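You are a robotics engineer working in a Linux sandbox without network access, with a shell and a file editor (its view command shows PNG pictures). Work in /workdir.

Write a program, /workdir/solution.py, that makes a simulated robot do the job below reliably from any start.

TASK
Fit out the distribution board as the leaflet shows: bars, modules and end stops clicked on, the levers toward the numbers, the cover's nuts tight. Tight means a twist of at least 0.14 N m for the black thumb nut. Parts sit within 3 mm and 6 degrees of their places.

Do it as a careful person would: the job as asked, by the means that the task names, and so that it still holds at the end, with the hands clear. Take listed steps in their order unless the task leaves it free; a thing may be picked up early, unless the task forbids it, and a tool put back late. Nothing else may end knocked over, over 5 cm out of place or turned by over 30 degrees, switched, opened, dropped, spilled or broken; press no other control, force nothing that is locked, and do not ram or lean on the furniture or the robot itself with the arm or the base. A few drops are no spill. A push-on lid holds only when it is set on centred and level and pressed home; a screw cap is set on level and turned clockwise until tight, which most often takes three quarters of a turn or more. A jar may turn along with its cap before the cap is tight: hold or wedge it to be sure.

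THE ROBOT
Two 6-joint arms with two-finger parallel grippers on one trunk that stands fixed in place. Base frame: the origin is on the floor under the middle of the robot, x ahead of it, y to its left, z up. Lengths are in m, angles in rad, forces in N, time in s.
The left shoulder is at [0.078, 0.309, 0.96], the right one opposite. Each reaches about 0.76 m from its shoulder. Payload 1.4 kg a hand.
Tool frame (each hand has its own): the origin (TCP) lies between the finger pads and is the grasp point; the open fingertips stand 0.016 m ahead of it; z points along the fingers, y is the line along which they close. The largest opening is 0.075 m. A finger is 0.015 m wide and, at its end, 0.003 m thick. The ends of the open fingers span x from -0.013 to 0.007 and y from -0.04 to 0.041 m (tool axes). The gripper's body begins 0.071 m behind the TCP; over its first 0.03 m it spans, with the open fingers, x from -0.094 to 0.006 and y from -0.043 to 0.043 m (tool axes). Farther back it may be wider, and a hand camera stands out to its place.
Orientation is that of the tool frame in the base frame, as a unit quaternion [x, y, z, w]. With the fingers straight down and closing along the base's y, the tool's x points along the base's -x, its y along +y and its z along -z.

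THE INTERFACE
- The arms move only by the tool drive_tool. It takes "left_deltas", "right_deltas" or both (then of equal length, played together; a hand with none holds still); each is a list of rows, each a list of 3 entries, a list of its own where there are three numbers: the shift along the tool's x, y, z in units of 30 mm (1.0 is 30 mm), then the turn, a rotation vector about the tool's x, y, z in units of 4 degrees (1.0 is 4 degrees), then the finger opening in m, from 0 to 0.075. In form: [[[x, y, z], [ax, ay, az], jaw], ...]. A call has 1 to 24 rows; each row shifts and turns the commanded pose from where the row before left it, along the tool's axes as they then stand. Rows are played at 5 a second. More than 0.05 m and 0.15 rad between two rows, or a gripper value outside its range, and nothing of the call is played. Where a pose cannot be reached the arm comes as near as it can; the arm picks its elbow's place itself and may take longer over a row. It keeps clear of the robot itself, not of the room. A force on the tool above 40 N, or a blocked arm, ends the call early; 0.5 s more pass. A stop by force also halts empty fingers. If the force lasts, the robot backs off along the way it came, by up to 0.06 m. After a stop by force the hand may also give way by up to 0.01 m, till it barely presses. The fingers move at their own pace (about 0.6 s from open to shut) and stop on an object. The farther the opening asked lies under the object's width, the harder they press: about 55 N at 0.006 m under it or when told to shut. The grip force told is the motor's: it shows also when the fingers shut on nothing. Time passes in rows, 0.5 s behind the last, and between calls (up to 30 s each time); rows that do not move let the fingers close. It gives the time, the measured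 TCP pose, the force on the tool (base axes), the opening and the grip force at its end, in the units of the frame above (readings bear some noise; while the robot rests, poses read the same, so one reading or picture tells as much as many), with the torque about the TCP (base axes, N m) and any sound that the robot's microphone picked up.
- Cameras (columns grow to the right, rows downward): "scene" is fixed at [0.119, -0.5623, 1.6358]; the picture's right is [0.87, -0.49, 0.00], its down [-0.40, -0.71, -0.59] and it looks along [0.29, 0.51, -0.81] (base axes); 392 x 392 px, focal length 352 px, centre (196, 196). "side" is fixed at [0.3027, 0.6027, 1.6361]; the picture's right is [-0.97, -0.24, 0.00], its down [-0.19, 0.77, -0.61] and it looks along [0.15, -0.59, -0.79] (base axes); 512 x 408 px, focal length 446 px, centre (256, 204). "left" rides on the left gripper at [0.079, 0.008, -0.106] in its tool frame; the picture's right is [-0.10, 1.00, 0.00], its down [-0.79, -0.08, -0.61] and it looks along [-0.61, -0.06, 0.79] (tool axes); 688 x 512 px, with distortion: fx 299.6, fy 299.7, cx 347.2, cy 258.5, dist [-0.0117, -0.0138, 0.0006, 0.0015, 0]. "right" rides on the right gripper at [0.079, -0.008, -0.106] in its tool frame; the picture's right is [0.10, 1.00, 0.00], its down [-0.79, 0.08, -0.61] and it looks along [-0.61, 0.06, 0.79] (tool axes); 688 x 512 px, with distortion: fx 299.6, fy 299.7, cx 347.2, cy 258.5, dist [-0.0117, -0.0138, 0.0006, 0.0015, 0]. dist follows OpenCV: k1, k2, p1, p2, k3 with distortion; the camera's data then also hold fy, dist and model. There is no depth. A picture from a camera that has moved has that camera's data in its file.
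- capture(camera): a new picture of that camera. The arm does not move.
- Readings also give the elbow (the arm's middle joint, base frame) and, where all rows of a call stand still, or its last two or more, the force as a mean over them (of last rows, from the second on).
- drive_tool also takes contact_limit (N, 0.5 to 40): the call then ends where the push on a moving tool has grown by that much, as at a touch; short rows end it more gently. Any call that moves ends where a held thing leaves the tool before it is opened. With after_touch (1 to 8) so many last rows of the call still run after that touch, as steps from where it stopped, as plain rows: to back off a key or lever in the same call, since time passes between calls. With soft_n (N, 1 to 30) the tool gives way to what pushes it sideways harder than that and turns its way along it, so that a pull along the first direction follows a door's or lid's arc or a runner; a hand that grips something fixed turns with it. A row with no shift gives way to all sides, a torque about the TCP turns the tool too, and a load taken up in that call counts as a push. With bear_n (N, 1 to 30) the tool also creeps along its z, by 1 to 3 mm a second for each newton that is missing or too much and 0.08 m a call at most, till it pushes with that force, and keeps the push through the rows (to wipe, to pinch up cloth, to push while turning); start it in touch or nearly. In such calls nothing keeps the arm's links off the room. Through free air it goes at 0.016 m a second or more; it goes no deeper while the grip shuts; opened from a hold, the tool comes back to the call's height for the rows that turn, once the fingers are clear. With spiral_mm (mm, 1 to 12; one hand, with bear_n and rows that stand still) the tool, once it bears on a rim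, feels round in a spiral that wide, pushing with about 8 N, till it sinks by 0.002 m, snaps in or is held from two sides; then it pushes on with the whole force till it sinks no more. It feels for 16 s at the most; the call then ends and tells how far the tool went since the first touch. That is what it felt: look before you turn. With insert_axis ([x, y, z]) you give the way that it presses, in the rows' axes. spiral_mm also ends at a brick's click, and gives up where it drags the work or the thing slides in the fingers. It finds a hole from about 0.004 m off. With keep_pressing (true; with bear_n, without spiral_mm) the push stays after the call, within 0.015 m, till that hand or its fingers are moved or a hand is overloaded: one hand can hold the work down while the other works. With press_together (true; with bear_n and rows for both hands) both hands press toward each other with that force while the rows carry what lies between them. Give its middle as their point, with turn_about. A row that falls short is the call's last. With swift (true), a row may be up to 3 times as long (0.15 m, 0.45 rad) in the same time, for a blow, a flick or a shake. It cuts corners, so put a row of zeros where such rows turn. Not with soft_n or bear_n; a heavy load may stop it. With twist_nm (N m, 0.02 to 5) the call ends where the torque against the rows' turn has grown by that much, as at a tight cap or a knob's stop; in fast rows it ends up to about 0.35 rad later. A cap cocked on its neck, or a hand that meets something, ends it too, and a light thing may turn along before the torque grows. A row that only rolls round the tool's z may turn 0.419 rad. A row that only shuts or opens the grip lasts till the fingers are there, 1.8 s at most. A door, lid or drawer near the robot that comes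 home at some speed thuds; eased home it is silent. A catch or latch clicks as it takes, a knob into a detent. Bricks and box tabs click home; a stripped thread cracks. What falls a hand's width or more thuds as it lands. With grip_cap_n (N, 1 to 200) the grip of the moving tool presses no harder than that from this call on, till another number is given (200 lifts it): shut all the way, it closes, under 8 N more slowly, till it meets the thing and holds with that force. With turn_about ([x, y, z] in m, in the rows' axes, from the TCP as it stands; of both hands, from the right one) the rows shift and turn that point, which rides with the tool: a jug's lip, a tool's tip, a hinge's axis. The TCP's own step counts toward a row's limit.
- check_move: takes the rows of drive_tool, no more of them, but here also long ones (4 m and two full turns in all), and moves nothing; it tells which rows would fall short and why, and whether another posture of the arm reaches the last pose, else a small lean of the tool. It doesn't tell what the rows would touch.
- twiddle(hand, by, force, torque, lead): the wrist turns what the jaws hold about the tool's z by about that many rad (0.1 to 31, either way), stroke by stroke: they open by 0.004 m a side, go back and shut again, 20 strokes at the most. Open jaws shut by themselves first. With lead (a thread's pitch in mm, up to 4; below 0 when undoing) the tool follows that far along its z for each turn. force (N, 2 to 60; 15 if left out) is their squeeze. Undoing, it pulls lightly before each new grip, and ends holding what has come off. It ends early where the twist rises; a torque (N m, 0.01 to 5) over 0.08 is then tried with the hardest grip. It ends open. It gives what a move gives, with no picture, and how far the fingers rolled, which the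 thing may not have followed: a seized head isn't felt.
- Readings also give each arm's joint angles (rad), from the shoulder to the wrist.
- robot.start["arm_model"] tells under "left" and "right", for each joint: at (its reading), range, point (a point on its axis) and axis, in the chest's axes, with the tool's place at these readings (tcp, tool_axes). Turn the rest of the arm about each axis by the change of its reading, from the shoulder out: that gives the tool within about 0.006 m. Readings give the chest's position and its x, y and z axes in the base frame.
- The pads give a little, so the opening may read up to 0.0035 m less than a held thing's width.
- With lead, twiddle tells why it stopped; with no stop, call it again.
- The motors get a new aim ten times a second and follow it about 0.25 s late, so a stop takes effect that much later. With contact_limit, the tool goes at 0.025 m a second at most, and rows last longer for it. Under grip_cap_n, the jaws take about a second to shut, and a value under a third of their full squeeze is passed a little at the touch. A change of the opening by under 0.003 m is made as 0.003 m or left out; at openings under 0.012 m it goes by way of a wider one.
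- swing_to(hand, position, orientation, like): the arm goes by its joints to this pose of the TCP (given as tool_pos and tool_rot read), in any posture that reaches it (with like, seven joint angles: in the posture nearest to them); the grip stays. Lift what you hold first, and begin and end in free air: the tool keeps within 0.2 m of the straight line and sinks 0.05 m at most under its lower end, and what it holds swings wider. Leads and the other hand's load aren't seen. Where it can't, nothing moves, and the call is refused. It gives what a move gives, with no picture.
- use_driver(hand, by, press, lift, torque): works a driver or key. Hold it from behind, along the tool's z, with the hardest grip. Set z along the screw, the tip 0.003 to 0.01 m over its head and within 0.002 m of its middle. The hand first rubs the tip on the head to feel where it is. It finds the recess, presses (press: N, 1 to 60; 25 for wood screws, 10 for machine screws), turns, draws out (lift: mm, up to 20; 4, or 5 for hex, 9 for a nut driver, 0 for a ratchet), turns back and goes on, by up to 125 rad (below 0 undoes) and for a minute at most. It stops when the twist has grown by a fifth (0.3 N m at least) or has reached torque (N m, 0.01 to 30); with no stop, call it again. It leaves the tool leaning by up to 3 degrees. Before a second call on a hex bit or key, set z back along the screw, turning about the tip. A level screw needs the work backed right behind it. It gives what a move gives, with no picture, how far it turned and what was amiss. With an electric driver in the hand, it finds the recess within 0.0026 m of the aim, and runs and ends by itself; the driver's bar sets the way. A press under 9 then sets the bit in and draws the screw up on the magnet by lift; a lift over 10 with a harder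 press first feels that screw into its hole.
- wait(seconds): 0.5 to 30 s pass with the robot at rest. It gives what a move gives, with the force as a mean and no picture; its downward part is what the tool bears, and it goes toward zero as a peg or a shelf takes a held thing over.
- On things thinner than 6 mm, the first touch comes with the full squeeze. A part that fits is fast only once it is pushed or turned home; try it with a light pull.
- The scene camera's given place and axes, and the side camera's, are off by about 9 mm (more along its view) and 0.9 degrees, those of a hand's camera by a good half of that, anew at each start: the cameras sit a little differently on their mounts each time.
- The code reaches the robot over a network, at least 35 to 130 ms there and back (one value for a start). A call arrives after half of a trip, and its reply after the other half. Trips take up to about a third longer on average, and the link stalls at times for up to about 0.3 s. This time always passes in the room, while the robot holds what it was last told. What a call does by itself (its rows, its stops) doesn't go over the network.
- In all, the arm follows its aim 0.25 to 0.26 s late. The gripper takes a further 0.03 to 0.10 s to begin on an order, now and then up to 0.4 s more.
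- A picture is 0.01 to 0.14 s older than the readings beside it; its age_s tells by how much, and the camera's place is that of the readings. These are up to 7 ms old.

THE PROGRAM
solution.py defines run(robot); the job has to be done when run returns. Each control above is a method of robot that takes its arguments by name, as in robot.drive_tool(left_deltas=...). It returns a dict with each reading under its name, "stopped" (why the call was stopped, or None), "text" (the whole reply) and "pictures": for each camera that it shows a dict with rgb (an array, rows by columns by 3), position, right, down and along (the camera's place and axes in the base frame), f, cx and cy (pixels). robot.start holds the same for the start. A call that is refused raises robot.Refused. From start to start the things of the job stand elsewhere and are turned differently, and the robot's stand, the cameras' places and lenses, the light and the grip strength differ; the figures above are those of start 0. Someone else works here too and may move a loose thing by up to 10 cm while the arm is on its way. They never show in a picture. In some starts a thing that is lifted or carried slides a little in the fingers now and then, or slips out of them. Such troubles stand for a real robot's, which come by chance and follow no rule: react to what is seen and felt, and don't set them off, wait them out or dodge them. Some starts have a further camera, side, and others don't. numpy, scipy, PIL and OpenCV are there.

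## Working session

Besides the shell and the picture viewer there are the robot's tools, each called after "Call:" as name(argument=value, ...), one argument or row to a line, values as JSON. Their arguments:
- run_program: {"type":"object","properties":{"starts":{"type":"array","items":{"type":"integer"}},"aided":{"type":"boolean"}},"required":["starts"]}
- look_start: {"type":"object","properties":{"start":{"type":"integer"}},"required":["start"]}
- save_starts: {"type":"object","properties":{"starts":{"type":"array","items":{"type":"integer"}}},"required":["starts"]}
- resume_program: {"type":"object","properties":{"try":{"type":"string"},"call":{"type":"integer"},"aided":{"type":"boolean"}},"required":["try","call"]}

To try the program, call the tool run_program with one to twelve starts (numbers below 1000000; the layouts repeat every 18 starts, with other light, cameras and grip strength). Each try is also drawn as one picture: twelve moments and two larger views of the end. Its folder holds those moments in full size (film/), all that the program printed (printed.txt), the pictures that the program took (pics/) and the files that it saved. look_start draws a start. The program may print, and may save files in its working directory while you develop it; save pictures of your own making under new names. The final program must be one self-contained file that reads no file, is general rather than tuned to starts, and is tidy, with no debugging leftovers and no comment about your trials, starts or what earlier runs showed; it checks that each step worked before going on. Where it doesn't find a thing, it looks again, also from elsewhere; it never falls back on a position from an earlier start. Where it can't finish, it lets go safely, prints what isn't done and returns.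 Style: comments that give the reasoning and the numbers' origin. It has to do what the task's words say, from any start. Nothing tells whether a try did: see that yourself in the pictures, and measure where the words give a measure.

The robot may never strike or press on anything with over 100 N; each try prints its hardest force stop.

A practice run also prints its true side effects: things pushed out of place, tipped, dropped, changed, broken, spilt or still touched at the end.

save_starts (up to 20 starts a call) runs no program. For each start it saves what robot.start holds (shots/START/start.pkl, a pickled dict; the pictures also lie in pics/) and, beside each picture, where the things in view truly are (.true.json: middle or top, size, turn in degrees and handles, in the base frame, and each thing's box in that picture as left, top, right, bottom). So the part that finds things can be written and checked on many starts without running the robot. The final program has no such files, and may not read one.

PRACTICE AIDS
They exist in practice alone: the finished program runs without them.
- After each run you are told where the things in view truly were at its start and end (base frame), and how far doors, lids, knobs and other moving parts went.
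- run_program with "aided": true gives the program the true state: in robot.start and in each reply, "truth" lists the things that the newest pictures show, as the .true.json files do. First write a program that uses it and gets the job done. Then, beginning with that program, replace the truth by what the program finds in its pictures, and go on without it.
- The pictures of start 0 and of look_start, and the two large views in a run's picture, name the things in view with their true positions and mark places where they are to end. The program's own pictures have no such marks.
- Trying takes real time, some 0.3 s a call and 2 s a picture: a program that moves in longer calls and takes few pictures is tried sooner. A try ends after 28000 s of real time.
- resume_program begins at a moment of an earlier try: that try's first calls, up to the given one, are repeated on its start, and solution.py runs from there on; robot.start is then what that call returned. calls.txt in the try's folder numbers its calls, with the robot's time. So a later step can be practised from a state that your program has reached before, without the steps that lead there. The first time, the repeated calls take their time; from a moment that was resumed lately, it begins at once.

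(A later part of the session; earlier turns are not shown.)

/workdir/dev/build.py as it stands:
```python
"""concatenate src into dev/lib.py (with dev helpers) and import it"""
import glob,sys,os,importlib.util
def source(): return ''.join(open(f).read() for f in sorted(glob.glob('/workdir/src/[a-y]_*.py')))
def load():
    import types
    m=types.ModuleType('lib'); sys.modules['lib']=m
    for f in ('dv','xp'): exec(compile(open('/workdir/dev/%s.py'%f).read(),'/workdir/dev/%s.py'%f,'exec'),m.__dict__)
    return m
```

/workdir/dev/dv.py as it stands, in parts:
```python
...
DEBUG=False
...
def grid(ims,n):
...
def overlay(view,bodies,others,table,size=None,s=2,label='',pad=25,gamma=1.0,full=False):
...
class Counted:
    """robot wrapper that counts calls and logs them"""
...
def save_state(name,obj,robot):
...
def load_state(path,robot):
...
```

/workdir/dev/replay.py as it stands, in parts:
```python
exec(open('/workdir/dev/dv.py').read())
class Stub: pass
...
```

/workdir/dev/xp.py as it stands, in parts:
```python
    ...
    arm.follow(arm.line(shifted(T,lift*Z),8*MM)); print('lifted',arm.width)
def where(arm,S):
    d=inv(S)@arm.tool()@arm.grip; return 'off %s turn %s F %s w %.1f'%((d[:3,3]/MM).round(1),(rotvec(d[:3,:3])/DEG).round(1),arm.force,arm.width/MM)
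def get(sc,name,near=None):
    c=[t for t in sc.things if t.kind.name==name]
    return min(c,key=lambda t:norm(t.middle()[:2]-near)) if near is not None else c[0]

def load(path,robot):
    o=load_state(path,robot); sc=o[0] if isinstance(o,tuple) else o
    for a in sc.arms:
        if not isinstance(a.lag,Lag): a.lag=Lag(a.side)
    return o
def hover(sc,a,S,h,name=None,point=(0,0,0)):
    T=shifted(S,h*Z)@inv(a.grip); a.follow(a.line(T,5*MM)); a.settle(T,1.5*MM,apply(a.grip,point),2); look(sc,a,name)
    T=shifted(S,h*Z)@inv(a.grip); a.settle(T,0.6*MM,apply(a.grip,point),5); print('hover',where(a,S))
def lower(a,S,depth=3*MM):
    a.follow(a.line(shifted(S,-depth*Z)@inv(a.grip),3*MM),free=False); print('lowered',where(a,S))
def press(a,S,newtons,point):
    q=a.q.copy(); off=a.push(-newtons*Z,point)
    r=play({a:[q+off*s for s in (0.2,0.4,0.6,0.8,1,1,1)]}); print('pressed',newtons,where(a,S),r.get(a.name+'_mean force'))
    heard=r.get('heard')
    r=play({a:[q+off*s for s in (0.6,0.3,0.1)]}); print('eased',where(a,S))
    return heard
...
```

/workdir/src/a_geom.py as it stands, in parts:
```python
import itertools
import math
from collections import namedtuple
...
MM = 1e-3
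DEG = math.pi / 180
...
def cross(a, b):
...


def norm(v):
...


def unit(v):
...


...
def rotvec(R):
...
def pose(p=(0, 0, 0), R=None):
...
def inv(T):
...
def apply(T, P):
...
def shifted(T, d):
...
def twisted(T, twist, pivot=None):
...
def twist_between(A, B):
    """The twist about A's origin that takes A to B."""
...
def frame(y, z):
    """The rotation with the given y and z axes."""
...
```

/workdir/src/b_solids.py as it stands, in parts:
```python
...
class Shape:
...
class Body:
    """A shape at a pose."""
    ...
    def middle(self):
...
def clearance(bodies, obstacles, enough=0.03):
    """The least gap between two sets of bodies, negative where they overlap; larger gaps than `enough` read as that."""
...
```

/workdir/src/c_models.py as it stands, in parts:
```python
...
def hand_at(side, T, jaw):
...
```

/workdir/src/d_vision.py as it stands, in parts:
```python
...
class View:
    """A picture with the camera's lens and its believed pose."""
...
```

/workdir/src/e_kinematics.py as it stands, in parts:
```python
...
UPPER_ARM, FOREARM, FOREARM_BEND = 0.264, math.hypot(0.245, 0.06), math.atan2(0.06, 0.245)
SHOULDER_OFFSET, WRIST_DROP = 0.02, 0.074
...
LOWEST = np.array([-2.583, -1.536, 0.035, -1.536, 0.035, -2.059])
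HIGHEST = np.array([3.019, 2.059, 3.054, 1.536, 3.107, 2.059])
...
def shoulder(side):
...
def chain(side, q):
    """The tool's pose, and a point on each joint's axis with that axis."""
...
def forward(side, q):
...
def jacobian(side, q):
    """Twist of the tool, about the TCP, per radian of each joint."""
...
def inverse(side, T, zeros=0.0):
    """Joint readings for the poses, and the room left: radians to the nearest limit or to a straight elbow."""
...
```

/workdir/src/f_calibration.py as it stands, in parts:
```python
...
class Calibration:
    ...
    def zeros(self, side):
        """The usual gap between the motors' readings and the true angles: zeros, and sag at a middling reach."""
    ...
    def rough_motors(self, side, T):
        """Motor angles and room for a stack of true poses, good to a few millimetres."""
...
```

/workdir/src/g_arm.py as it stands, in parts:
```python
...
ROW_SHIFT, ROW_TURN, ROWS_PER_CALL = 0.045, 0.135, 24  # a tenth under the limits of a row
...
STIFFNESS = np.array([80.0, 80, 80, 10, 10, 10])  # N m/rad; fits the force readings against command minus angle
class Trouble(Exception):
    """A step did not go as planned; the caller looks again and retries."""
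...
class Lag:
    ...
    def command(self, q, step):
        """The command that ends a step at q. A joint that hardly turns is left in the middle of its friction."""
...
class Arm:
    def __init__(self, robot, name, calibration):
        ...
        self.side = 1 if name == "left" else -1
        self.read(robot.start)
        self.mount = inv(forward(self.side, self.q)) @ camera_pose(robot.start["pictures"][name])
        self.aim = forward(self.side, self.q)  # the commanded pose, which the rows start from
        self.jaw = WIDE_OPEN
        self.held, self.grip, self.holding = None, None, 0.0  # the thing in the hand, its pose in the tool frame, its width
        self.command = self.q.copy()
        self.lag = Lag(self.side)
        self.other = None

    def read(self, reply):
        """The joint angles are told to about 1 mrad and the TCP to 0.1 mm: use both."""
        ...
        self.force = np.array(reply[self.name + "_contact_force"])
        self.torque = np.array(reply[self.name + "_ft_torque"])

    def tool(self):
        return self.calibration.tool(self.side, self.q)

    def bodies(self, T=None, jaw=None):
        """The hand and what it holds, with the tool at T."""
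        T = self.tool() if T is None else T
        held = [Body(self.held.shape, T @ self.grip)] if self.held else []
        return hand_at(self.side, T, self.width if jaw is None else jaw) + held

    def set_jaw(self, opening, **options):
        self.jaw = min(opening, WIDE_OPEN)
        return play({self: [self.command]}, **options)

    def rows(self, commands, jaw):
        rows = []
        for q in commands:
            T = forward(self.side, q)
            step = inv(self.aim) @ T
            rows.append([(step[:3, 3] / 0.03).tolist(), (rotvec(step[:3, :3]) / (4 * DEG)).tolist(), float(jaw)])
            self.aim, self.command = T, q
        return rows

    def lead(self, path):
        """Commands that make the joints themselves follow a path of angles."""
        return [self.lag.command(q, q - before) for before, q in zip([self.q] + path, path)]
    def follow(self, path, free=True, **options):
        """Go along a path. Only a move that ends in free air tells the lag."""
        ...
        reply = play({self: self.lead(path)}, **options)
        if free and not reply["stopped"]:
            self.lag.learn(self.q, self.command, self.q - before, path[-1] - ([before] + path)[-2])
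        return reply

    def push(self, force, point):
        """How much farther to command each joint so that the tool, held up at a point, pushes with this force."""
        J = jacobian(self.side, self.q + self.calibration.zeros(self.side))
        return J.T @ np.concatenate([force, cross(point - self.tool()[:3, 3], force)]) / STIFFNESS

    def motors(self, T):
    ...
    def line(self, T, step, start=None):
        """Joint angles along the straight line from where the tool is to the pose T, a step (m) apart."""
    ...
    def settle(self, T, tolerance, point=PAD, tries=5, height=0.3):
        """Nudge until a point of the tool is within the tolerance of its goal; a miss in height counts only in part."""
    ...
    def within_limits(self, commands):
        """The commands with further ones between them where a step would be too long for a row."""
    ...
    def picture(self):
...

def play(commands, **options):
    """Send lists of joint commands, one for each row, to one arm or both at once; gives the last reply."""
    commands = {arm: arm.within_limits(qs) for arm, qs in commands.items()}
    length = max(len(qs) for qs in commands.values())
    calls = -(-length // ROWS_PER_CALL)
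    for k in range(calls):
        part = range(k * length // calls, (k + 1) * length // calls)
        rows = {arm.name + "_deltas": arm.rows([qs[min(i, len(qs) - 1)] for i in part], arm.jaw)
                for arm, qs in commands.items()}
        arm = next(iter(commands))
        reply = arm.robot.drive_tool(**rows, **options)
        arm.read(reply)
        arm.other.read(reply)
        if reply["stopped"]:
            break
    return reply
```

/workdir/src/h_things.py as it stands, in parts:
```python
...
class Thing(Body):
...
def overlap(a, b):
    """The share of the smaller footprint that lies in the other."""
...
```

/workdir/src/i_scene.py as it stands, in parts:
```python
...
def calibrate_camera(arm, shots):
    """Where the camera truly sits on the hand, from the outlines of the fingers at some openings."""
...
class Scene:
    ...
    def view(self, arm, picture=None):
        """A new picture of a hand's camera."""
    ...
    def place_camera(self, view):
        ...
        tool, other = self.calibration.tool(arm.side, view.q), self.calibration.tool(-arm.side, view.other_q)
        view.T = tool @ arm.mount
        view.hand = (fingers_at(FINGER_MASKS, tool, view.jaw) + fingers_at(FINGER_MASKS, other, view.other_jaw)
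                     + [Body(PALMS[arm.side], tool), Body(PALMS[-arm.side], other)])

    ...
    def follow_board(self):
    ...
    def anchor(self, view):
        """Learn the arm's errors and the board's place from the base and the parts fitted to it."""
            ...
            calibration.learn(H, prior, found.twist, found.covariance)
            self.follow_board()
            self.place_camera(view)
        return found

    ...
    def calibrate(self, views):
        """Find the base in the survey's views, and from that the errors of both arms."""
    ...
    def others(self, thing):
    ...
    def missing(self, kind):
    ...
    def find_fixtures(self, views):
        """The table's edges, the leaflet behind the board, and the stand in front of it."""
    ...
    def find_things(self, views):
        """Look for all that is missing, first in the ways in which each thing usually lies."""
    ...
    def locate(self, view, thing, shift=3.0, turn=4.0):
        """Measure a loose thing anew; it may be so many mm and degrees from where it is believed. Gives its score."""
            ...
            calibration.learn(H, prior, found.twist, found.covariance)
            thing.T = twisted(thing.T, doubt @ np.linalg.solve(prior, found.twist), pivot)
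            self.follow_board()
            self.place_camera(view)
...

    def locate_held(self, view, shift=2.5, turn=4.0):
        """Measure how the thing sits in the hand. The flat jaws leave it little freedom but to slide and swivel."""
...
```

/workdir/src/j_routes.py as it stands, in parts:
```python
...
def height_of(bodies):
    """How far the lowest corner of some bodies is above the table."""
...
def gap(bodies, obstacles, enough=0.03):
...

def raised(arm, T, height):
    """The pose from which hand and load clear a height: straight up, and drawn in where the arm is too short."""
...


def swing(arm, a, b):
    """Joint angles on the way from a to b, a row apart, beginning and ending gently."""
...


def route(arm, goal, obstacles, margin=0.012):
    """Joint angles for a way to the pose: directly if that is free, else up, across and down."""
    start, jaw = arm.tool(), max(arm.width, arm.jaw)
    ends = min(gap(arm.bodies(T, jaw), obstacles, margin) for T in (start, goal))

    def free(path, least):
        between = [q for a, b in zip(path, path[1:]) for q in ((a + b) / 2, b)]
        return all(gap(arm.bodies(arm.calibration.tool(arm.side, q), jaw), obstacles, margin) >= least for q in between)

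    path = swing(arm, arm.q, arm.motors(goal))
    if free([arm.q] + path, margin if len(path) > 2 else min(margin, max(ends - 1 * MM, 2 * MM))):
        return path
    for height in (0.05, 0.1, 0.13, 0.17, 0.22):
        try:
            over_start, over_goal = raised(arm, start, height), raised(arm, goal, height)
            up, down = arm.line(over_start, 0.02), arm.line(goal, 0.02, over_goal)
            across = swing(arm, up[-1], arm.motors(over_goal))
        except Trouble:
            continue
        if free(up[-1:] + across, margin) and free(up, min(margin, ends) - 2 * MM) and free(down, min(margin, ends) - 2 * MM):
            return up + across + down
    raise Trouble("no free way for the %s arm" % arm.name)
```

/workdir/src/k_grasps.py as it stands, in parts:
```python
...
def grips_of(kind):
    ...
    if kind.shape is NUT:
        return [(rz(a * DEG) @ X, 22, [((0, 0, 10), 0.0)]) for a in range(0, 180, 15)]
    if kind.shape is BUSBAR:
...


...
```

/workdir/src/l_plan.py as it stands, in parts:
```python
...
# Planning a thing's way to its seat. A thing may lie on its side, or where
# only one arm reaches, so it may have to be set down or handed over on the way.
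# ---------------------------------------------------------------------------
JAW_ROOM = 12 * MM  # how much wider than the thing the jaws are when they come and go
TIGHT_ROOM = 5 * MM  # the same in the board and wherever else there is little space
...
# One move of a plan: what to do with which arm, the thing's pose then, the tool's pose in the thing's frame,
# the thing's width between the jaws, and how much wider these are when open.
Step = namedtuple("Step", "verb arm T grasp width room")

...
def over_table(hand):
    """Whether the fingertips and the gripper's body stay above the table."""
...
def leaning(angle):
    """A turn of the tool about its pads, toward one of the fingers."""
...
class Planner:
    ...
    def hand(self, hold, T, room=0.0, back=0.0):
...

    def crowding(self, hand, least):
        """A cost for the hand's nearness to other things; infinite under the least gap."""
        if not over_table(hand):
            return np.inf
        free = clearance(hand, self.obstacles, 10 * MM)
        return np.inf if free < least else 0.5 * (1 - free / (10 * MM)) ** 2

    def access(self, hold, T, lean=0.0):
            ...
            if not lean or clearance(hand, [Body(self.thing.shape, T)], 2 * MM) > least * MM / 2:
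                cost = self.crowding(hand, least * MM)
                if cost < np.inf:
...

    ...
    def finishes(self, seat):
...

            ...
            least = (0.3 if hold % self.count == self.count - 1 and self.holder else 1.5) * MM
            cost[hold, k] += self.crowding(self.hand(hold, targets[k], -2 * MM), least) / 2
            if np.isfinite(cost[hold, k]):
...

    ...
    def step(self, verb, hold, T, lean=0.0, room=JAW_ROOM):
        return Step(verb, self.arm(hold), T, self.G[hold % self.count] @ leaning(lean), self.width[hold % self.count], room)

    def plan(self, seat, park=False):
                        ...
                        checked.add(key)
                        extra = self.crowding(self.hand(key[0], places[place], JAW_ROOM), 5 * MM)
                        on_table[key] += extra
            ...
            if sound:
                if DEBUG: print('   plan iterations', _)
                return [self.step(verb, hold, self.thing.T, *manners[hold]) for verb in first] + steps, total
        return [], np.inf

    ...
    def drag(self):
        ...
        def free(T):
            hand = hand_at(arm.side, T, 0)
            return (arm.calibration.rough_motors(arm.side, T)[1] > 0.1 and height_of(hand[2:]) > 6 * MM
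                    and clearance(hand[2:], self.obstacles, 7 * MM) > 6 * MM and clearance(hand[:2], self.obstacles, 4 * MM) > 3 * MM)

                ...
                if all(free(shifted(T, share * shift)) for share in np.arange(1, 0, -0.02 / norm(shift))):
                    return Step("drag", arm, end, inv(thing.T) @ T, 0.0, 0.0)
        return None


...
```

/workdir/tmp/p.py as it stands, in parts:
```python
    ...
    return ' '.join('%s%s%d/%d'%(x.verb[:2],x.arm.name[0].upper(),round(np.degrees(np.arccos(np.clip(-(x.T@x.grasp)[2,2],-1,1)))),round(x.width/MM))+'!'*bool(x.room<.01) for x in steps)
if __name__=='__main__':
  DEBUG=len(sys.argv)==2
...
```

```bash
cd /workdir; git init -q . 2>/dev/null; printf 'runs\nshots\ntmp\npics\nstart0\n__pycache__\n' > .gitignore; git add -A >/dev/null 2>&1; git -c user.name=a -c user.email=a@b commit -qm "before executor" 2>&1 | tail -1
python - <<'E'
import re
def sub(f,a,b,n=1):
    s=open(f).read(); assert a in s,(f,a); open(f,'w').write(s.replace(a,b) if n==0 else s.replace(a,b,n))
# links
open('src/e_kinematics.py','a').write('''

LINKS = [Shape([rod(0, 0, 35, (-25, length / MM + 25), "unknown", 8)], 8.0) for length in (WRIST_DROP, FOREARM)]


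def links_at(side, T):
    """The wrist's link and the forearm, which come low when the tool lies nearly level."""
    _, points, axes = chain(side, inverse(side, T)[0])
    return [Body(shape, pose(points[k], frame(axes[1], unit(points[k - 1] - points[k])))) for shape, k in zip(LINKS, (4, 3))]
''')
f='src/g_arm.py'
sub(f,'''        self.read(robot.start)
        self.mount''','''        self.held, self.grip = None, None  # the thing in the hand, and its pose in the tool frame
        self.holding, self.closed = 0.0, 0.0  # its width, and the reading when the jaws had shut on it
        self.read(robot.start)
        self.mount''')
sub(f,'''        self.held, self.grip, self.holding = None, None, 0.0  # the thing in the hand, its pose in the tool frame, its width
        self.command = self.q.copy()
''','''        self.command = self.q.copy()
        self.adrift = False  # the commanded pose is only guessed
''')
sub(f,'''        self.torque = np.array(reply[self.name + "_ft_torque"])

    def tool(self):
        return self.calibration.tool(self.side, self.q)
''','''        self.torque = np.array(reply[self.name + "_ft_torque"])
        self.carry()

    def tool(self):
        return self.calibration.tool(self.side, self.q)

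    def carry(self):
        if self.held:
            self.held.T = self.tool() @ self.grip

    def has_lost(self):
        return self.held is not None and self.width < self.closed - 2.5 * MM

    def lose_track(self):
        """A stop, or a routine of the robot's own, has moved the commanded pose to about where the tool is."""
        self.command, self.adrift = self.lag.command(self.q, np.zeros(6)), True
        self.aim = forward(self.side, self.command)

    def regain_track(self):
        """Rows are relative, but a swing sets the commanded pose outright. If it is refused, a later one will do."""
        T = forward(self.side, self.command)
        with contextlib.suppress(self.robot.Refused):
            self.read(self.robot.swing_to(hand=self.name, position=T[:3, 3].tolist(), like=np.insert(self.q, 2, 0).tolist(),
                                          orientation=Rotation.from_matrix(T[:3, :3]).as_quat().tolist()))
            self.aim, self.adrift = T, False
''')
sub(f,'''        """The hand and what it holds, with the tool at T."""''','''        """The hand, the forearm and what is held, with the tool at T."""''')
sub(f,"return hand_at(self.side, T, self.width if jaw is None else jaw) + held","return hand_at(self.side, T, self.width if jaw is None else jaw) + links_at(self.side, T) + held")
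sub(f,'''        if free and not reply["stopped"]:
            self.lag.learn''','''        if free and not self.adrift:
            self.lag.learn''')
sub(f,'''    def push(self, force, point):
        """How much farther to command each joint so that the tool, held up at a point, pushes with this force."""
        J = jacobian(self.side, self.q + self.calibration.zeros(self.side))
        return J.T @ np.concatenate([force, cross(point - self.tool()[:3, 3], force)]) / STIFFNESS
''','''    def push(self, q, force, point):
        """How much farther than q to command each joint so that a point of the tool, held up, pushes with this force."""
        q = q + self.calibration.zeros(self.side)
        return jacobian(self.side, q).T @ np.concatenate([force, cross(forward(self.side, q)[:3, :3] @ point, force)]) / STIFFNESS
''')
s=open(f).read(); s=s[:s.index('def play(')]+'''def play(commands, **options):
    """Send lists of joint commands, one for each row, to one arm or both at once; gives the last reply.

    A stop is a trouble unless the options ask for one.
    """
    commands = {arm: arm.within_limits(qs) for arm, qs in commands.items()}
    length, first = max(len(qs) for qs in commands.values()), next(iter(commands))
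    calls = -(-length // ROWS_PER_CALL)
    for k in range(calls):
        part = range(k * length // calls, (k + 1) * length // calls)
        rows = {arm.name + "_deltas": arm.rows([qs[min(i, len(qs) - 1)] for i in part], arm.jaw)
                for arm, qs in commands.items()}
        reply = first.robot.drive_tool(**rows, **options)
        first.read(reply)
        first.other.read(reply)
        first.heard += reply.get("heard") or ""
        for arm in commands:
            if reply["stopped"] or any(key.startswith(arm.name) and "out of reach" in key for key in reply):
                arm.lose_track()
            if arm.has_lost():
                raise Trouble("the %s has slipped from the %s hand" % (arm.held.kind.name, arm.name))
        if reply["stopped"] and not options:
            raise Trouble("the %s arm was stopped: %s" % (first.name, reply["stopped"]))
        if reply["stopped"]:
            break
    return reply
'''
open(f,'w').write(s)
sub(f,"        self.other = None\n","        self.other = None\n        self.heard = \"\"  # the sounds during its moves\n")
sub('src/a_geom.py','import itertools\n','import contextlib\nimport itertools\n')
f='src/i_scene.py'
sub(f,'''        view.T = tool @ arm.mount
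''','''        view.T = tool @ arm.mount
        arm.carry()
''')
sub(f,'''            thing.T = twisted(thing.T, doubt @ np.linalg.solve(prior, found.twist), pivot)
''','''            thing.T = twisted(thing.T, doubt @ np.linalg.solve(prior, found.twist), pivot)
''')
# planner
f='src/l_plan.py'
sub(f,'''# the thing's width between the jaws, and how much wider these are when open.
Step = namedtuple("Step", "verb arm T grasp width room")''','''# the thing's width between the jaws, how much wider these are when open, and how they lean until they shut.
Step = namedtuple("Step", "verb arm T grasp width room lean")''')
sub(f,"self.G[hold % self.count] @ leaning(lean), self.width[hold % self.count], room)","self.G[hold % self.count], self.width[hold % self.count], room, lean)")
sub(f,"inv(thing.T) @ T, 0.0, 0.0)","inv(thing.T) @ T, 0.0, 0.0, 0.0)")
sub(f,'''    def crowding(self, hand, least):
        """A cost for the hand's nearness to other things; infinite under the least gap."""
        if not over_table(hand):
            return np.inf
        free = clearance(hand, self.obstacles, 10 * MM)''','''    def crowding(self, hold, hand, least):
        """A cost for the hand's nearness to other things; infinite under the least gap."""
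        if not over_table(hand) or gap(links_at(self.arm(hold).side, hand[2].T), self.obstacles, 6 * MM) < 5 * MM:
            return np.inf
        free = clearance(hand, self.obstacles, 10 * MM)''')
sub(f,"self.crowding(hand, least * MM)","self.crowding(hold, hand, least * MM)")
sub(f,"self.crowding(self.hand(hold,","self.crowding(hold, self.hand(hold,",0)
sub(f,"self.crowding(self.hand(key[0],","self.crowding(key[0], self.hand(key[0],")
sub(f,'''            hand = hand_at(arm.side, T, 0)
            return (arm.calibration.rough_motors(arm.side, T)[1] > 0.1 and height_of(hand[2:]) > 6 * MM
                    and clearance(hand[2:], self.obstacles, 7 * MM) > 6 * MM and clearance(hand[:2], self.obstacles, 4 * MM) > 3 * MM)''','''            hand = hand_at(arm.side, T, 0) + links_at(arm.side, T)
            return (arm.calibration.rough_motors(arm.side, T)[1] > 0.1 and gap(hand[2:], self.obstacles, 7 * MM) > 6 * MM
                    and clearance(hand[:2], self.obstacles, 4 * MM) > 3 * MM)''')
sub('src/k_grasps.py',"[((0, 0, 10), 0.0)])","[((0, 0, 10), 0.0), ((0, 0, 11.5), 0.1)])")
s=open('src/j_routes.py').read()
s=s[:s.index('def raised(')]+'''def raised(arm, T, rise):
    """The pose so much higher. Where the arm is too short or too cramped for that, the hand leans as it rises."""
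    pads, height = apply(T, PAD), height_of(arm.bodies(T)) + rise
    axis = unit(cross(pads - shoulder(arm.side), Z))
    for lean in (0, 3, -3, 6, -6, 10, -10, 15, -15, 22, -22):
        leant = twisted(T, np.concatenate([rise * Z, axis * lean * DEG]), pads)
        leant = shifted(leant, max(0.0, height - height_of(arm.bodies(leant))) * Z)
        if arm.calibration.motors(arm.side, leant)[1] > 0.06:
            return leant
    raise Trouble("the %s arm cannot rise there" % arm.name)


def above(arm, T, obstacles, clear=0.014):
    """The nearest pose over T in which hand and load are clear of everything."""
    rises = np.arange(0.02, 0.13, 0.01)
    return raised(arm, T, next((rise for rise in rises if gap(arm.bodies(shifted(T, rise * Z), arm.jaw), obstacles) > clear), 0.13))


'''+s[s.index('def swing('):s.index('def route(')]+'''def route(arm, goal, obstacles, margin=0.012):
    """Joint angles for a way to the pose: up, across and down. It crosses higher than the tallest part (76 mm), so
    that a thing which somebody has moved is not hit either."""
    start, jaw = arm.tool(), max(arm.width, arm.jaw)
    least = min(gap(arm.bodies(T, jaw), obstacles, margin) for T in (start, goal)) - 2 * MM

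    def free(path, least):
        between = [q for a, b in zip(path, path[1:]) for q in ((a + b) / 2, b)]
        return all(gap(arm.bodies(arm.calibration.tool(arm.side, q), jaw), obstacles, margin) >= least for q in between)

    path = swing(arm, arm.q, arm.motors(goal))
    if len(path) <= 2 and free([arm.q] + path, least):
        return path
    rng = np.random.default_rng(0)
    for detour, height in itertools.product((0, 0.15, 0.15, 0.3, 0.3, 0.3, 0.45, 0.45), (0.09, 0.12, 0.16, 0.21)):
        with contextlib.suppress(Trouble):
            over = [raised(arm, T, height - low) if (low := height_of(arm.bodies(T))) < height else T for T in (start, goal)]
            up, down = arm.line(over[0], 0.02), arm.line(goal, 0.02, over[1])
            a, b = up[-1], arm.motors(over[1])
            via = np.clip((a + b) / 2 + detour * rng.normal(size=6) * (1, 1, 1, 1, 0.5, 0), LOWEST + 0.3, HIGHEST - 0.3)
            across = swing(arm, a, via) + swing(arm, via, b) if detour else swing(arm, a, b)
            if free([a] + across[:-1], margin) and free(up, least) and free(across[-1:] + down, least):
                return up * (over[0] is not start) + across + down * (over[1] is not goal)
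    raise Trouble("no free way for the %s arm" % arm.name)
'''
open('src/j_routes.py','w').write(s)
sub('dev/build.py',"for f in ('dv','xp')","for f in ('dv',)")
E
grep -n "heard" runs/0*/log.txt | head -5; grep -n "out of reach" runs/0*/log.txt | head -3
```

```text
bash: line 173: git: command not found
runs/015_start0/log.txt:37:   [call 67 drive_tool] None {"left joints allow a turn about the tool's z of": [1.222, -2.967], 'heard': 'snap'}
runs/019_start0/log.txt:14:   [call 91 drive_tool] None {'heard': 'snap'}
```

```bash
cd /workdir; rm -f .gitignore; mkdir -p backup; cp -r src backup/src_01
cat > src/n_actions.py <<'E'


# ---------------------------------------------------------------------------
# Taking, moving and setting down
# ---------------------------------------------------------------------------
HOME = np.array([-0.5, 0.1, 1.68, 1.35, 1.58, -0.3])  # beside the table, out of the other arm's way
SQUEEZE = 10 * MM  # the jaws are told so much under a thing's width; from 6 mm on that gives the full grip


def look(scene, arm):
    """A new picture, which corrects the arm's calibration and tells how its load sits."""
    view = scene.view(arm)
    found = scene.anchor(view)
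    if DEBUG: print('   anchor %.2f/%d' % (found.score, found.count), found.twist[:3] / MM, found.twist[3:] / DEG)
    if arm.held:
        scene.locate_held(view)
    if DEBUG: debug_picture(scene, view)
    return view


def obstacles_for(scene, arm):
    return scene.others(arm.held) + arm.other.bodies()


def travel(scene, arm, T):
    if arm.adrift:
        arm.regain_track()
    arm.follow(route(arm, T, obstacles_for(scene, arm)))


def hover(scene, arm, T):
    """Go to where the hand is just clear above the pose T, and look."""
    go_home(scene, arm.other)
    travel(scene, arm, above(arm, T, obstacles_for(scene, arm)))
    return look(scene, arm)


def go_home(scene, arm):
    if norm(arm.q - HOME) > 0.15:
        travel(scene, arm, scene.calibration.tool(arm.side, HOME))


def rise(scene, arm):
    """Go straight up until hand and load are clear."""
    arm.follow(arm.line(above(arm, arm.tool(), obstacles_for(scene, arm)), 8 * MM))


def descend(arm, T, careful=False):
    """Come straight down to a pose, after moving over it."""
    over = raised(arm, T, max(0.0, apply(arm.tool(), PAD)[2] - apply(T, PAD)[2]))
    if careful:
        arm.settle(over, 0.8 * MM, tries=3)
    arm.follow(arm.line(over, 8 * MM) * (not careful) + arm.line(T, 8 * MM, over), free=False)


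def differ(A, B, shift, turn):
    """Whether two poses are more than so many mm or degrees apart."""
    way = twist_between(A, B)
    return norm(way[:3]) > shift * MM or norm(way[3:]) > turn * DEG


def find_again(scene, view, thing):
    """Measure a thing from close by. Gives whether it is still near enough to where the plan had it."""
    before = thing.T
    if scene.locate(view, thing) < 0.9 and scene.locate(view, thing, 10, 15) < 1.1:
        scene.things.remove(thing)
        raise Trouble("the %s is not where it was" % thing.kind.name)
    return not differ(before, thing.T, 6, 7)


def grip(arm, thing, step):
    """Shut the jaws. Gives whether they hold something of the right width; the pads give by up to 3.5 mm."""
    arm.set_jaw(max(0.0, step.width - SQUEEZE))
    if DEBUG: print('   closed %.1f on %.1f' % (arm.width / MM, step.width / MM), 'miss', (inv(thing.T @ step.grasp @ leaning(step.lean)) @ arm.tool())[:3, 3] / MM)
    if not -4 * MM < arm.width - step.width < 3 * MM:
        arm.set_jaw(step.width + step.room)
        return False
    # The flat jaws have turned the thing square to them and pushed it to their middle.
    held = inv(arm.tool()) @ thing.T
    across, pads = held[:3, :3] @ step.grasp[:3, 1], apply(held @ step.grasp, PAD)
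    turn = unit(cross(across, Y)) * math.acos(min(1.0, across[1]))
    arm.held, arm.grip = thing, twisted(held, np.concatenate([-pads[1] * Y, turn]), pads)
    arm.holding, arm.closed, thing.flat = step.width, arm.width, False
    return True


def let_go(arm, room):
    arm.held = None
    arm.set_jaw(arm.holding + room)


def pick(scene, thing, step, *_):
    arm, grasp = step.arm, step.grasp @ leaning(step.lean)
    arm.jaw = min(step.width + step.room, WIDE_OPEN)
    if not find_again(scene, hover(scene, arm, thing.T @ grasp), thing):
        return
    descend(arm, thing.T @ grasp, step.room < JAW_ROOM)
    scene.locate(look(scene, arm), thing, 1.5, 2)
    # For a flat thing the fingertips are let rest on the table, so that they get all of its height.
    T = thing.T @ grasp
    low = height_of(hand_at(arm.side, T, arm.jaw)) < 2.5 * MM
    if arm.settle(T, 1.2 * MM, tries=3, height=0.7) > 3.5 * MM:
        raise Trouble("the fingers do not get round the %s" % thing.kind.name)
    if low:
        arm.follow([arm.motors(shifted(T, -1.5 * MM * Z))], free=False)
    if not grip(arm, thing, step):
        raise Trouble("the jaws have missed the %s" % thing.kind.name)
    rise(scene, arm)
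    look(scene, arm)


def set_down(scene, thing, step, *_):
    arm = step.arm
    hover(scene, arm, step.T @ inv(arm.grip))
    descend(arm, shifted(step.T, -2.5 * MM * Z) @ inv(arm.grip))
    let_go(arm, step.room)
    thing.T, thing.flat = step.T, True
    rise(scene, arm)
    find_again(scene, look(scene, arm), thing)


def hand_over(scene, thing, offer, take, *_):
    giver, taker = offer.arm, take.arm
    go_home(scene, taker)
    travel(scene, giver, offer.T @ offer.grasp)
    look(scene, giver)
    if differ(inv(offer.grasp), giver.grip, 4, 6):
        return
    taker.jaw = min(take.width + take.room, WIDE_OPEN)
    travel(scene, taker, thing.T @ take.grasp @ pose(-0.04 * Z))
    # The two arms' calibrations may disagree by some millimetres, so the taker goes by its own pictures.
    for back, doubt in ((0.018, 4.0), (0.0, 1.5)):
        if scene.locate(look(scene, taker), thing, doubt, 0.6 * doubt) < 0.8 and back:
            raise Trouble("the %s hand does not see the %s" % (taker.name, thing.kind.name))
        T = thing.T @ take.grasp
        start = T @ pose(apply(inv(T), taker.tool()[:3, 3])[2] * Z)
        taker.follow(taker.line(start, 8 * MM) + taker.line(T @ pose(-back * Z), 8 * MM, start))
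    taker.settle(T, 1.2 * MM, tries=3, height=1.0)
    taken = grip(taker, thing, take)
    leaver = giver if taken else taker
    if taken:
        let_go(giver, offer.room)
    leaver.follow(leaver.line(leaver.tool() @ pose(-0.04 * Z), 10 * MM))
    go_home(scene, leaver)
    if not taken:
        raise Trouble("the %s hand has missed the %s" % (taker.name, thing.kind.name))
    look(scene, taker)


def drag(scene, thing, step, *_):
    """Draw a thing along with a fingertip pressed on it: rubber holds better on the thing than that does on wood."""
    arm, shift = step.arm, step.T[:3, 3] - thing.T[:3, 3]
    arm.jaw = 0.0
    if not find_again(scene, hover(scene, arm, thing.T @ step.grasp), thing):
        return
    T = thing.T @ step.grasp
    descend(arm, T, True)
    force, tip = 6 * (0.4 * unit(shift) - Z), 16 * MM * Z
    path = arm.line(shifted(T, 1.1 * shift), 6 * MM, T)  # the thing lags by about a tenth
    commands = arm.lead([arm.q] * 2 + path + path[-1:] * 2)
    play({arm: [q + share * arm.push(q, force, tip) for q, share in zip(commands, [0.5] + [1] * (len(path) + 1) + [0.5, 0])]})
    thing.T = step.T
    rise(scene, arm)
    view = look(scene, arm)
    scene.locate(view, thing, 10, 15)
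    find_again(scene, view, thing)


# ---------------------------------------------------------------------------
# Fitting
# ---------------------------------------------------------------------------
# How far over its seat a part first meets its counterpart (mm), how far it keeps from the neighbour beside it (mm),
# how hard it is pressed (N), and whether it clicks. The clips take at about 14 N.
Fitting = namedtuple("Fitting", "depth aside force clicks")


def fitting_of(thing):
    if thing.kind.name.endswith(" bar"):
        return Fitting(5.5, 0.0, 22, True)
    return {ENTRY: Fitting(21.5, 0.0, 8, False), BUSBAR: Fitting(7.4, 0.0, 25, True), COVER: Fitting(17, 0.0, 8, False),
            NUT: Fitting(8, 0.0, 0, False), STOP: Fitting(5, 1.0, 22, True)}.get(thing.shape, Fitting(5, 1.3, 22, True))


def press(arm, force, point):
    """Push down on what is in the hand and ease off again. Gives whether something clicked."""
    arm.heard, q, more = "", arm.q, arm.push(arm.q, -force * Z, point)
    play({arm: [q + share * more for share in (0.2, 0.4, 0.6, 0.8, 1, 1, 1, 0.6, 0.3, 0.1)]})
    return bool(arm.heard)


def fit_in(scene, thing, step, *_):
    arm, seat, how = step.arm, step.T, fitting_of(thing)
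    # Modules are set on from left to right, so their free side is the right; the end stops' is the outer one.
    outward = thing.shape is STOP and apply(inv(scene.base.T), seat[:3, 3])[1] > 0
    aside = how.aside * MM * scene.base.T[:3, 1] * (1 if outward else -1)

    def tool_at(offset, height):
        return shifted(seat, offset + height * MM * Z) @ inv(arm.grip)

    hover(scene, arm, tool_at(3 * aside, 0))
    if differ(inv(step.grasp), arm.grip, 2.5, 4):
        return
    descend(arm, tool_at(3 * aside, how.depth + 5), True)
    for attempt in range(12):
        if attempt % (1 if how.clicks else 3) == 0:
            look(scene, arm)
            if differ(inv(step.grasp), arm.grip, 4, 10):
                rise(scene, arm)
                return
        # What the pictures say may be off by some tenths of a millimetre: each new try aims a little farther out.
        aim, foot = aside + 0.3 * MM * math.sqrt(attempt) * rz(2.4 * attempt) @ X, arm.grip[:3, 3]
        arm.settle(tool_at(aim, how.depth + 3), 0.6 * MM, foot)
        if DEBUG: print('   hover', where(arm, seat))
        arm.follow(arm.line(tool_at(aim, -2), 4 * MM, tool_at(aim, how.depth + 3)), free=False)
        if DEBUG: print('   lowered', where(arm, seat))
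        entered = thing.T[2, 3] - seat[2, 3] < 0.5 * how.depth * MM
        if how.clicks or entered:
            clicked = how.force and press(arm, how.force, foot)
            if DEBUG: print('   pressed', where(arm, seat), clicked)
            if clicked or not how.clicks:
                break
        arm.follow(arm.line(tool_at(aim, how.depth + 3), 6 * MM))
    else:
        raise Trouble("the %s does not go in" % thing.kind.name)
    if thing.shape is NUT:
        tighten(scene, arm, thing, seat)
    let_go(arm, TIGHT_ROOM)
    thing.T = seat
    rise(scene, arm)
    scene.locate(look(scene, arm), thing, 1.5, 1.5)
    if DEBUG: print('   rests', (inv(seat) @ thing.T)[:3, 3] / MM, rotvec((inv(seat) @ thing.T)[:3, :3]) / DEG)
    thing.T, thing.fitted = seat, True


def tighten(scene, arm, thing, seat):
    raise NotImplementedError


ACTIONS = {"pick": pick, "set down": set_down, "offer": hand_over, "drag": drag, "fit": fit_in}
E
cat > src/o_job.py <<'E'


# ---------------------------------------------------------------------------
# The job
# ---------------------------------------------------------------------------
# Joint angles, the same for both arms, from which the hands' cameras see the whole table from several sides.
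SURVEY = np.array([(0.06, 0.34, 1.5, 1.37, 1.42, 0.03), (0.18, 0.58, 1.33, 1.1, 2.0, -1.75), (0.55, 0.41, 1.66, 0.84, 2.26, -1.88),
                   (0.38, 0.45, 1.45, 1.25, 1.6, 0.6), (0.08, 0.72, 1.19, 1.26, 0.9, 1.82), (-0.31, 0.68, 1.44, 0.73, 0.97, 1.93)])
MOST_TROUBLES, MOST_ACTIONS = 8, 30  # for one part


def move_both(scene, q):
    play({arm: [q, q] for arm in scene.arms})


def calibrate_cameras(scene):
    for q in SURVEY:
        move_both(scene, q)
        shots = []
        for jaw in (WIDE_OPEN, 0.04, 0.012):
            for arm in scene.arms:
                arm.jaw = jaw
            play({arm: [q] * 3 for arm in scene.arms})
            shots.append([(arm.picture(), arm.width) for arm in scene.arms])
        with contextlib.suppress(Trouble):
            for arm, own in zip(scene.arms, zip(*shots)):
                calibrate_camera(arm, own)
            return
    raise Trouble("the hands' cameras do not show the fingers")


def survey(scene, vary=0.0):
    """Look over the whole table and find every loose thing anew. With `vary` (rad) it looks from other places."""
    views = []
    for q in SURVEY + vary * np.random.default_rng().uniform(-1, 1, SURVEY.shape):
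        move_both(scene, q)
        views.append([scene.view(arm) for arm in scene.arms])
    move_both(scene, HOME)
    views = [view for k in (0, 3, 4, 2, 5, 1) for view in views[k]]  # those that show the base best come first
    scene.things = [thing for thing in scene.things if thing.fitted]
    if not scene.fixtures:
        scene.calibrate(views)
    for view in views:
        scene.anchor(view)
    if not scene.fixtures:
        scene.find_fixtures(views)
    scene.find_things(views)
    if DEBUG: print('SURVEY', *['%s %s %s%.2f' % (t.kind.name, t.middle(), '' if t.flat else 'PROPPED ', t.score) for t in scene.things if not t.fitted], 'missing %s' % [k for k in KINDS if scene.missing(KINDS[k])], sep='\n  ')


def seat_of(scene, place):
    return scene.base.T @ pose(np.array(place) * MM)


def choose(scene, kind, seat):
    """The loose thing of a kind for a seat: the one in hand, else the leftmost for a seat on the left."""
    loose = [thing for thing in scene.things if thing.kind is kind and not thing.fitted]
    side = 1 if seat[1, 3] > scene.base.T[1, 3] else -1
    return max(loose, key=lambda thing: side * thing.middle()[1] + any(arm.held is thing for arm in scene.arms), default=None)


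def advance(scene, thing, seat, doubt, park=False, away_from=None):
    """Do the next step that brings a thing nearer to its seat or, to park it, to a free place. Gives that step's verb."""
    planner = Planner(scene, thing, doubt, away_from=away_from)
    steps, cost = planner.plan(seat, park)
    if not steps and not np.isfinite(planner.starts()[0]).any():
        steps = [step for step in [planner.drag()] if step]
        blocker = not steps and not park and blocker_of(scene, thing)
        if blocker:
            put_aside(scene, blocker, doubt, thing)
            return "clear"
    if not steps:
        raise Trouble("there is no way to bring the %s to its seat" % thing.kind.name)
    if DEBUG: print('PLAN', thing.kind.name, show_steps(steps), '%.1f' % cost, 't=%.0f call %d cpu %.0f' % (scene.arms[0].robot.t, scene.arms[0].robot.n, time.process_time()))
    ACTIONS[steps[0].verb](scene, thing, *steps)
    return steps[0].verb


def put_aside(scene, thing, doubt, away_from=None):
    seat = seat_of(scene, dict(SEATS)[thing.kind.name])
    for _ in range(6):
        if advance(scene, thing, seat, doubt, True, away_from) == "set down" and thing.flat:
            return
    raise Trouble("the %s cannot be put aside" % thing.kind.name)


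def in_the_way(scene, wanted):
    """A thing other than the wanted one that is in a hand or lies in the base; or None."""
    held = [arm.held for arm in scene.arms if arm.held]
    strays = [thing for thing in scene.things if not thing.fitted and thing.shape is not COVER and overlap(thing, scene.base) > 0.5]
    return next((thing for thing in held or strays if thing is not wanted), None)


def recover(scene):
    """After a trouble: forget what has been dropped and get the hands clear."""
    for arm in scene.arms:
        if arm.has_lost():
            scene.things.remove(arm.held)
            arm.held = None
    for arm in scene.arms:
        with contextlib.suppress(Trouble):
            if height_of(arm.bodies()) < 0.08:
                rise(scene, arm)


def install(scene, kind, seat):
    """Bring one part to its seat, whatever happens on the way. Gives whether it is there."""
    troubles = surveys = 0
    for _ in range(MOST_ACTIONS):
        try:
            thing, doubt = choose(scene, kind, seat), min(0.3 * troubles, 1.0)
            stray = in_the_way(scene, thing)
            if stray:
                put_aside(scene, stray, doubt)
            elif thing:
                advance(scene, thing, seat, doubt)
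                if thing.fitted:
                    return True
            else:
                for arm in scene.arms:
                    go_home(scene, arm)
                survey(scene, min(0.08 * surveys, 0.16))
                surveys += 1
        except Trouble as trouble:
            print("%s: %s" % (kind.name, trouble))
            troubles += 1
            recover(scene)
        if troubles > MOST_TROUBLES or surveys > 4:
            break
    return False


def begin(robot):
    calibration = Calibration()
    left, right = (Arm(robot, name, calibration) for name in ("left", "right"))
    left.other, right.other = right, left
    scene = Scene(calibration, (left, right))
    calibrate_cameras(scene)
    survey(scene)
    return scene
E
python - <<'E'
def sub(f,a,b,n=1):
    s=open(f).read(); assert a in s,(f,a); open(f,'w').write(s.replace(a,b) if n==0 else s.replace(a,b,n))
sub('src/i_scene.py','''            self.follow_board()
            self.place_camera(view)
        if DEBUG: print('   locate\'''','''            if view.arm.other.held is thing:
                view.arm.other.grip = inv(view.arm.other.tool()) @ thing.T
            self.follow_board()
            self.place_camera(view)
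        if DEBUG: print('   locate\'''')
s=open('src/i_scene.py').read()
import re
s=re.sub(r"\n +if DEBUG: print\(kind.name, int.*","",s); open('src/i_scene.py','w').write(s)
sub('src/l_plan.py',"                if DEBUG: print('   plan iterations', _)\n","")
open('dev/dv.py','a').write('''
def where(arm,S):
    d=inv(S)@arm.tool()@arm.grip; return 'off %s turn %s F %s w %.1f'%((d[:3,3]/MM).round(1),(rotvec(d[:3,:3])/DEG).round(1),arm.force,arm.width/MM)
def show_steps(steps):
    return ' '.join('%s%s%d/%d'%(x.verb[:2],x.arm.name[0].upper(),round(np.degrees(np.arccos(np.clip(-(x.T@x.grasp@leaning(x.lean))[2,2],-1,1)))),round(x.width/MM))+'!'*bool(x.room<.01)+('~%d'%round(x.lean/DEG) if x.lean else '') for x in steps)
def debug_picture(scene,view):
    """remember the believed state with each picture, to draw overlays offline"""
    n=view.arm.robot.n
    st=dict(n=n,arm=view.arm.name,T=view.T,f=view.f,centre=view.centre,k=view.k,base=scene.base.T,things=[(t.kind.name,t.T,t.fitted,t.flat) for t in scene.things],hand=[b.T for b in view.hand],stand=[f.T for f in scene.fixtures],jpg=cv2.imencode('.jpg',view.rgb[...,::-1],[1,95])[1])
    pickle.dump(st,open('looks.pkl','ab')); print('   [look %d %s]'%(n,view.arm.name))
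def dev_run(robot,resume=None,first=0,last=99):
    """the job with checkpoints"""
    robot=Counted(robot)
    scene=load_state(resume,robot) if resume else begin(robot)
    for k,(name,place) in list(enumerate(SEATS))[first:last]:
        print('=====',k,name); save_state('p%d'%k,scene,robot)
        if not install(scene,KINDS[name],seat_of(scene,place)): print('GAVE UP',name); break
    else: save_state('p%d'%(k+1),scene,robot)
    for arm in scene.arms: go_home(scene,arm)
    return scene
''')
E
cat > dev/looks.py <<'E'
"""python dev/looks.py RUN n1 n2 ... : overlays of the believed state on the program's pictures -> tmp/a.png"""
exec(open('/workdir/dev/dv.py').read())
def looks(run):
    f=open(glob.glob('/workdir/runs/%s*/looks.pkl'%run)[0],'rb'); out={}
    while True:
        try: s=pickle.load(f)
        except EOFError: return out
        out[s['n']]=s
def restore(s):
    v=View(dict(rgb=cv2.imdecode(s['jpg'],1)[...,::-1].copy(),f=s['f'][0],fy=s['f'][1],cx=s['centre'][0]+.5,cy=s['centre'][1]+.5,dist=s['k']),s['T'])
    side=1 if s['arm']=='left' else -1
    v.hand=[Body(sh,T) for sh,T in zip(FINGER_MASKS*2+[PALMS[side],PALMS[-side]],s['hand'])]
    things=[]
    for n,T,fitted,flat in s['things']: t=Thing(KINDS[n],T); t.fitted,t.flat=fitted,flat; things.append(t)
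    return v,Thing(BASE_KIND,s['base']),things
if __name__=='__main__':
    L=looks(sys.argv[1]); ims=[]; plain='p' in sys.argv; zoom='z' in sys.argv
    for n in [int(a) for a in sys.argv[2:] if a.isdigit()]:
        v,base,things=restore(L[n])
        if plain: im=cv2.resize(v.rgb[::-1,::-1,::-1],None,fx=2 if zoom else 1,fy=2 if zoom else 1,interpolation=cv2.INTER_CUBIC)
        else: im=overlay(v,[base]+things,[],TABLE,s=2 if zoom else 1,full=True)
        if zoom: im=np.ascontiguousarray(im[256:768,344:1032])
        cv2.putText(im,str(n),(3,16),0,0.6,(0,255,255),2); ims.append(im)
    cv2.imwrite('/workdir/tmp/a.png',grid(ims,min(2,len(ims))))
E
(cat dev/head.txt; cat <<'E'
lib.DEBUG=1
@logged
def run(robot): dev_run(robot,last=6)
E
) > solution.py; python -c "
import solution"; python tmp/p.py 0 2>&1 | tail -25
```

```text
blbar: piL10/21 ofL66/21 taR52/12 fiR40/12 3.0 3.0s
grbar: piR20/21 ofR23/21 taL54/12 seL40/12 piR20/12 fiR20/12 3.1 3.8s
catry: piL10/14 fiL10/14 0.1 0.4s
catry: piR10/14 fiR10/14 0.3 0.5s
match: piL40/45 seL50/45 piL10/45 fiL10/45 1.6 1.0s
leker: piR40/46 seR40/46 piR30/45 fiR60/45 3.2 0.7s
yeker: piL20/18 seL20/18 piR40/45 fiR40/45 2.3 0.9s
blker: piR40/45 fiR40/45 1.0 0.2s
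blker: piR40/45 fiR40/45 1.1 0.2s
reker: piL20/45 seL20/45 piR20/45 fiR20/45 2.0 0.9s
grker: piL20/45 seL20/45 piR10/45 fiR10/45 1.8 0.8s
reker: piR10/45 fiR10/45 0.6 0.3s
grker: piR10/45 fiR10/45 0.5 0.3s
blule: piR50/45 fiR40/45 1.1 0.4s
entop: drag60/34 piL30/48 ofL55/48 taR61/10 seR30/10 piL10/48 fiL10/48 3.7 3.4s
entop: drag160/30 piR0/48 ofR40/48 taL64/10 seL20/10 piR10/48 fiR10/48 3.3 3.7s
bubar: piL0/20 ofL67/20 taR35/6 fiR20/6 2.4 3.4s
cover: piR20/6 fiR20/6 0.8 1.3s
thnut: piL30/22 fiL30/22 1.1 2.4s
thnut: piR20/22 fiR20/22 0.8 0.8s
0 29s entop: drag60/34 piL30/48 ofL55/48 taR61/10 seR30/10 piL10/48 fiL10/48 3.7 | entop: drag160/30 piR0/48 ofR40/48 taL64/10 seL20/10 piR10/48 fiR10/48 3.3 | bubar: piL0/20 ofL67/20 taR35/6 fiR20/6 2.4
```

Call:
run_program(
  starts=[0],
)

```text
start 0: the program ran to its end; ended at 306 s after 201 calls; force stops 0; side effects: board entry0 is still touched; picture: runs/029_start0/film.png
truly, at the start (base frame, m): black cable entry middle [0.532, 0.367, 0.751], turned 145.0 degrees; black cable entry middle [0.541, -0.219, 0.751], turned 108.0 degrees; copper busbar middle [0.313, 0.073, 0.743], turned 101.0 degrees; board cover middle [0.676, -0.035, 0.771], turned -90.0 degrees; wide red main switch middle [0.365, 0.316, 0.758], turned -139.0 degrees; wide black leakage breaker middle [0.715, -0.26, 0.758], turned -85.0 degrees; yellow band breaker middle [0.575, 0.161, 0.778], turned -102.0 degrees; blue band breaker middle [0.343, 0.208, 0.778], turned -68.0 degrees; blue band breaker middle [0.594, -0.281, 0.778], turned -103.0 degrees; red band breaker middle [0.461, -0.242, 0.778], turned -87.0 degrees; green band breaker middle [0.472, 0.216, 0.778], turned -72.0 degrees; red band breaker middle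 [0.443, 0.141, 0.778], turned -90.0 degrees; green band breaker middle [0.424, -0.332, 0.778], turned -103.0 degrees; plain blank module middle [0.581, -0.366, 0.749], turned 35.0 degrees; grey end stop middle [0.691, 0.212, 0.745], turned -42.0 degrees; black thumb nut middle [0.381, 0.091, 0.747], turned 96.0 degrees
truly, at the end (base frame, m): black cable entry middle [0.279, 0.44, 0.979], turned -172.0 degrees; black cable entry middle [0.541, -0.219, 0.751], turned 108.0 degrees; copper busbar middle [0.313, 0.073, 0.743], turned 101.0 degrees; board cover middle [0.676, -0.035, 0.771], turned -90.0 degrees; wide red main switch middle [0.365, 0.316, 0.758], turned -139.0 degrees; wide black leakage breaker middle [0.715, -0.26, 0.758], turned -85.0 degrees; yellow band breaker middle [0.575, 0.161, 0.778], turned -102.0 degrees; blue band breaker middle [0.343, 0.208, 0.778], turned -68.0 degrees; blue band breaker middle [0.594, -0.281, 0.778], turned -103.0 degrees; red band breaker middle [0.461, -0.242, 0.778], turned -87.0 degrees; green band breaker middle [0.472, 0.216, 0.778], turned -72.0 degrees; red band breaker middle [0.443, 0.141, 0.778], turned -90.0 degrees; green band breaker middle [0.424, -0.332, 0.778], turned -103.0 degrees; plain blank module middle [0.581, -0.366, 0.749], turned 35.0 degrees; grey end stop middle [0.691, 0.212, 0.745], turned -42.0 degrees; black thumb nut middle [0.381, 0.091, 0.747], turned 96.0 degrees
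```

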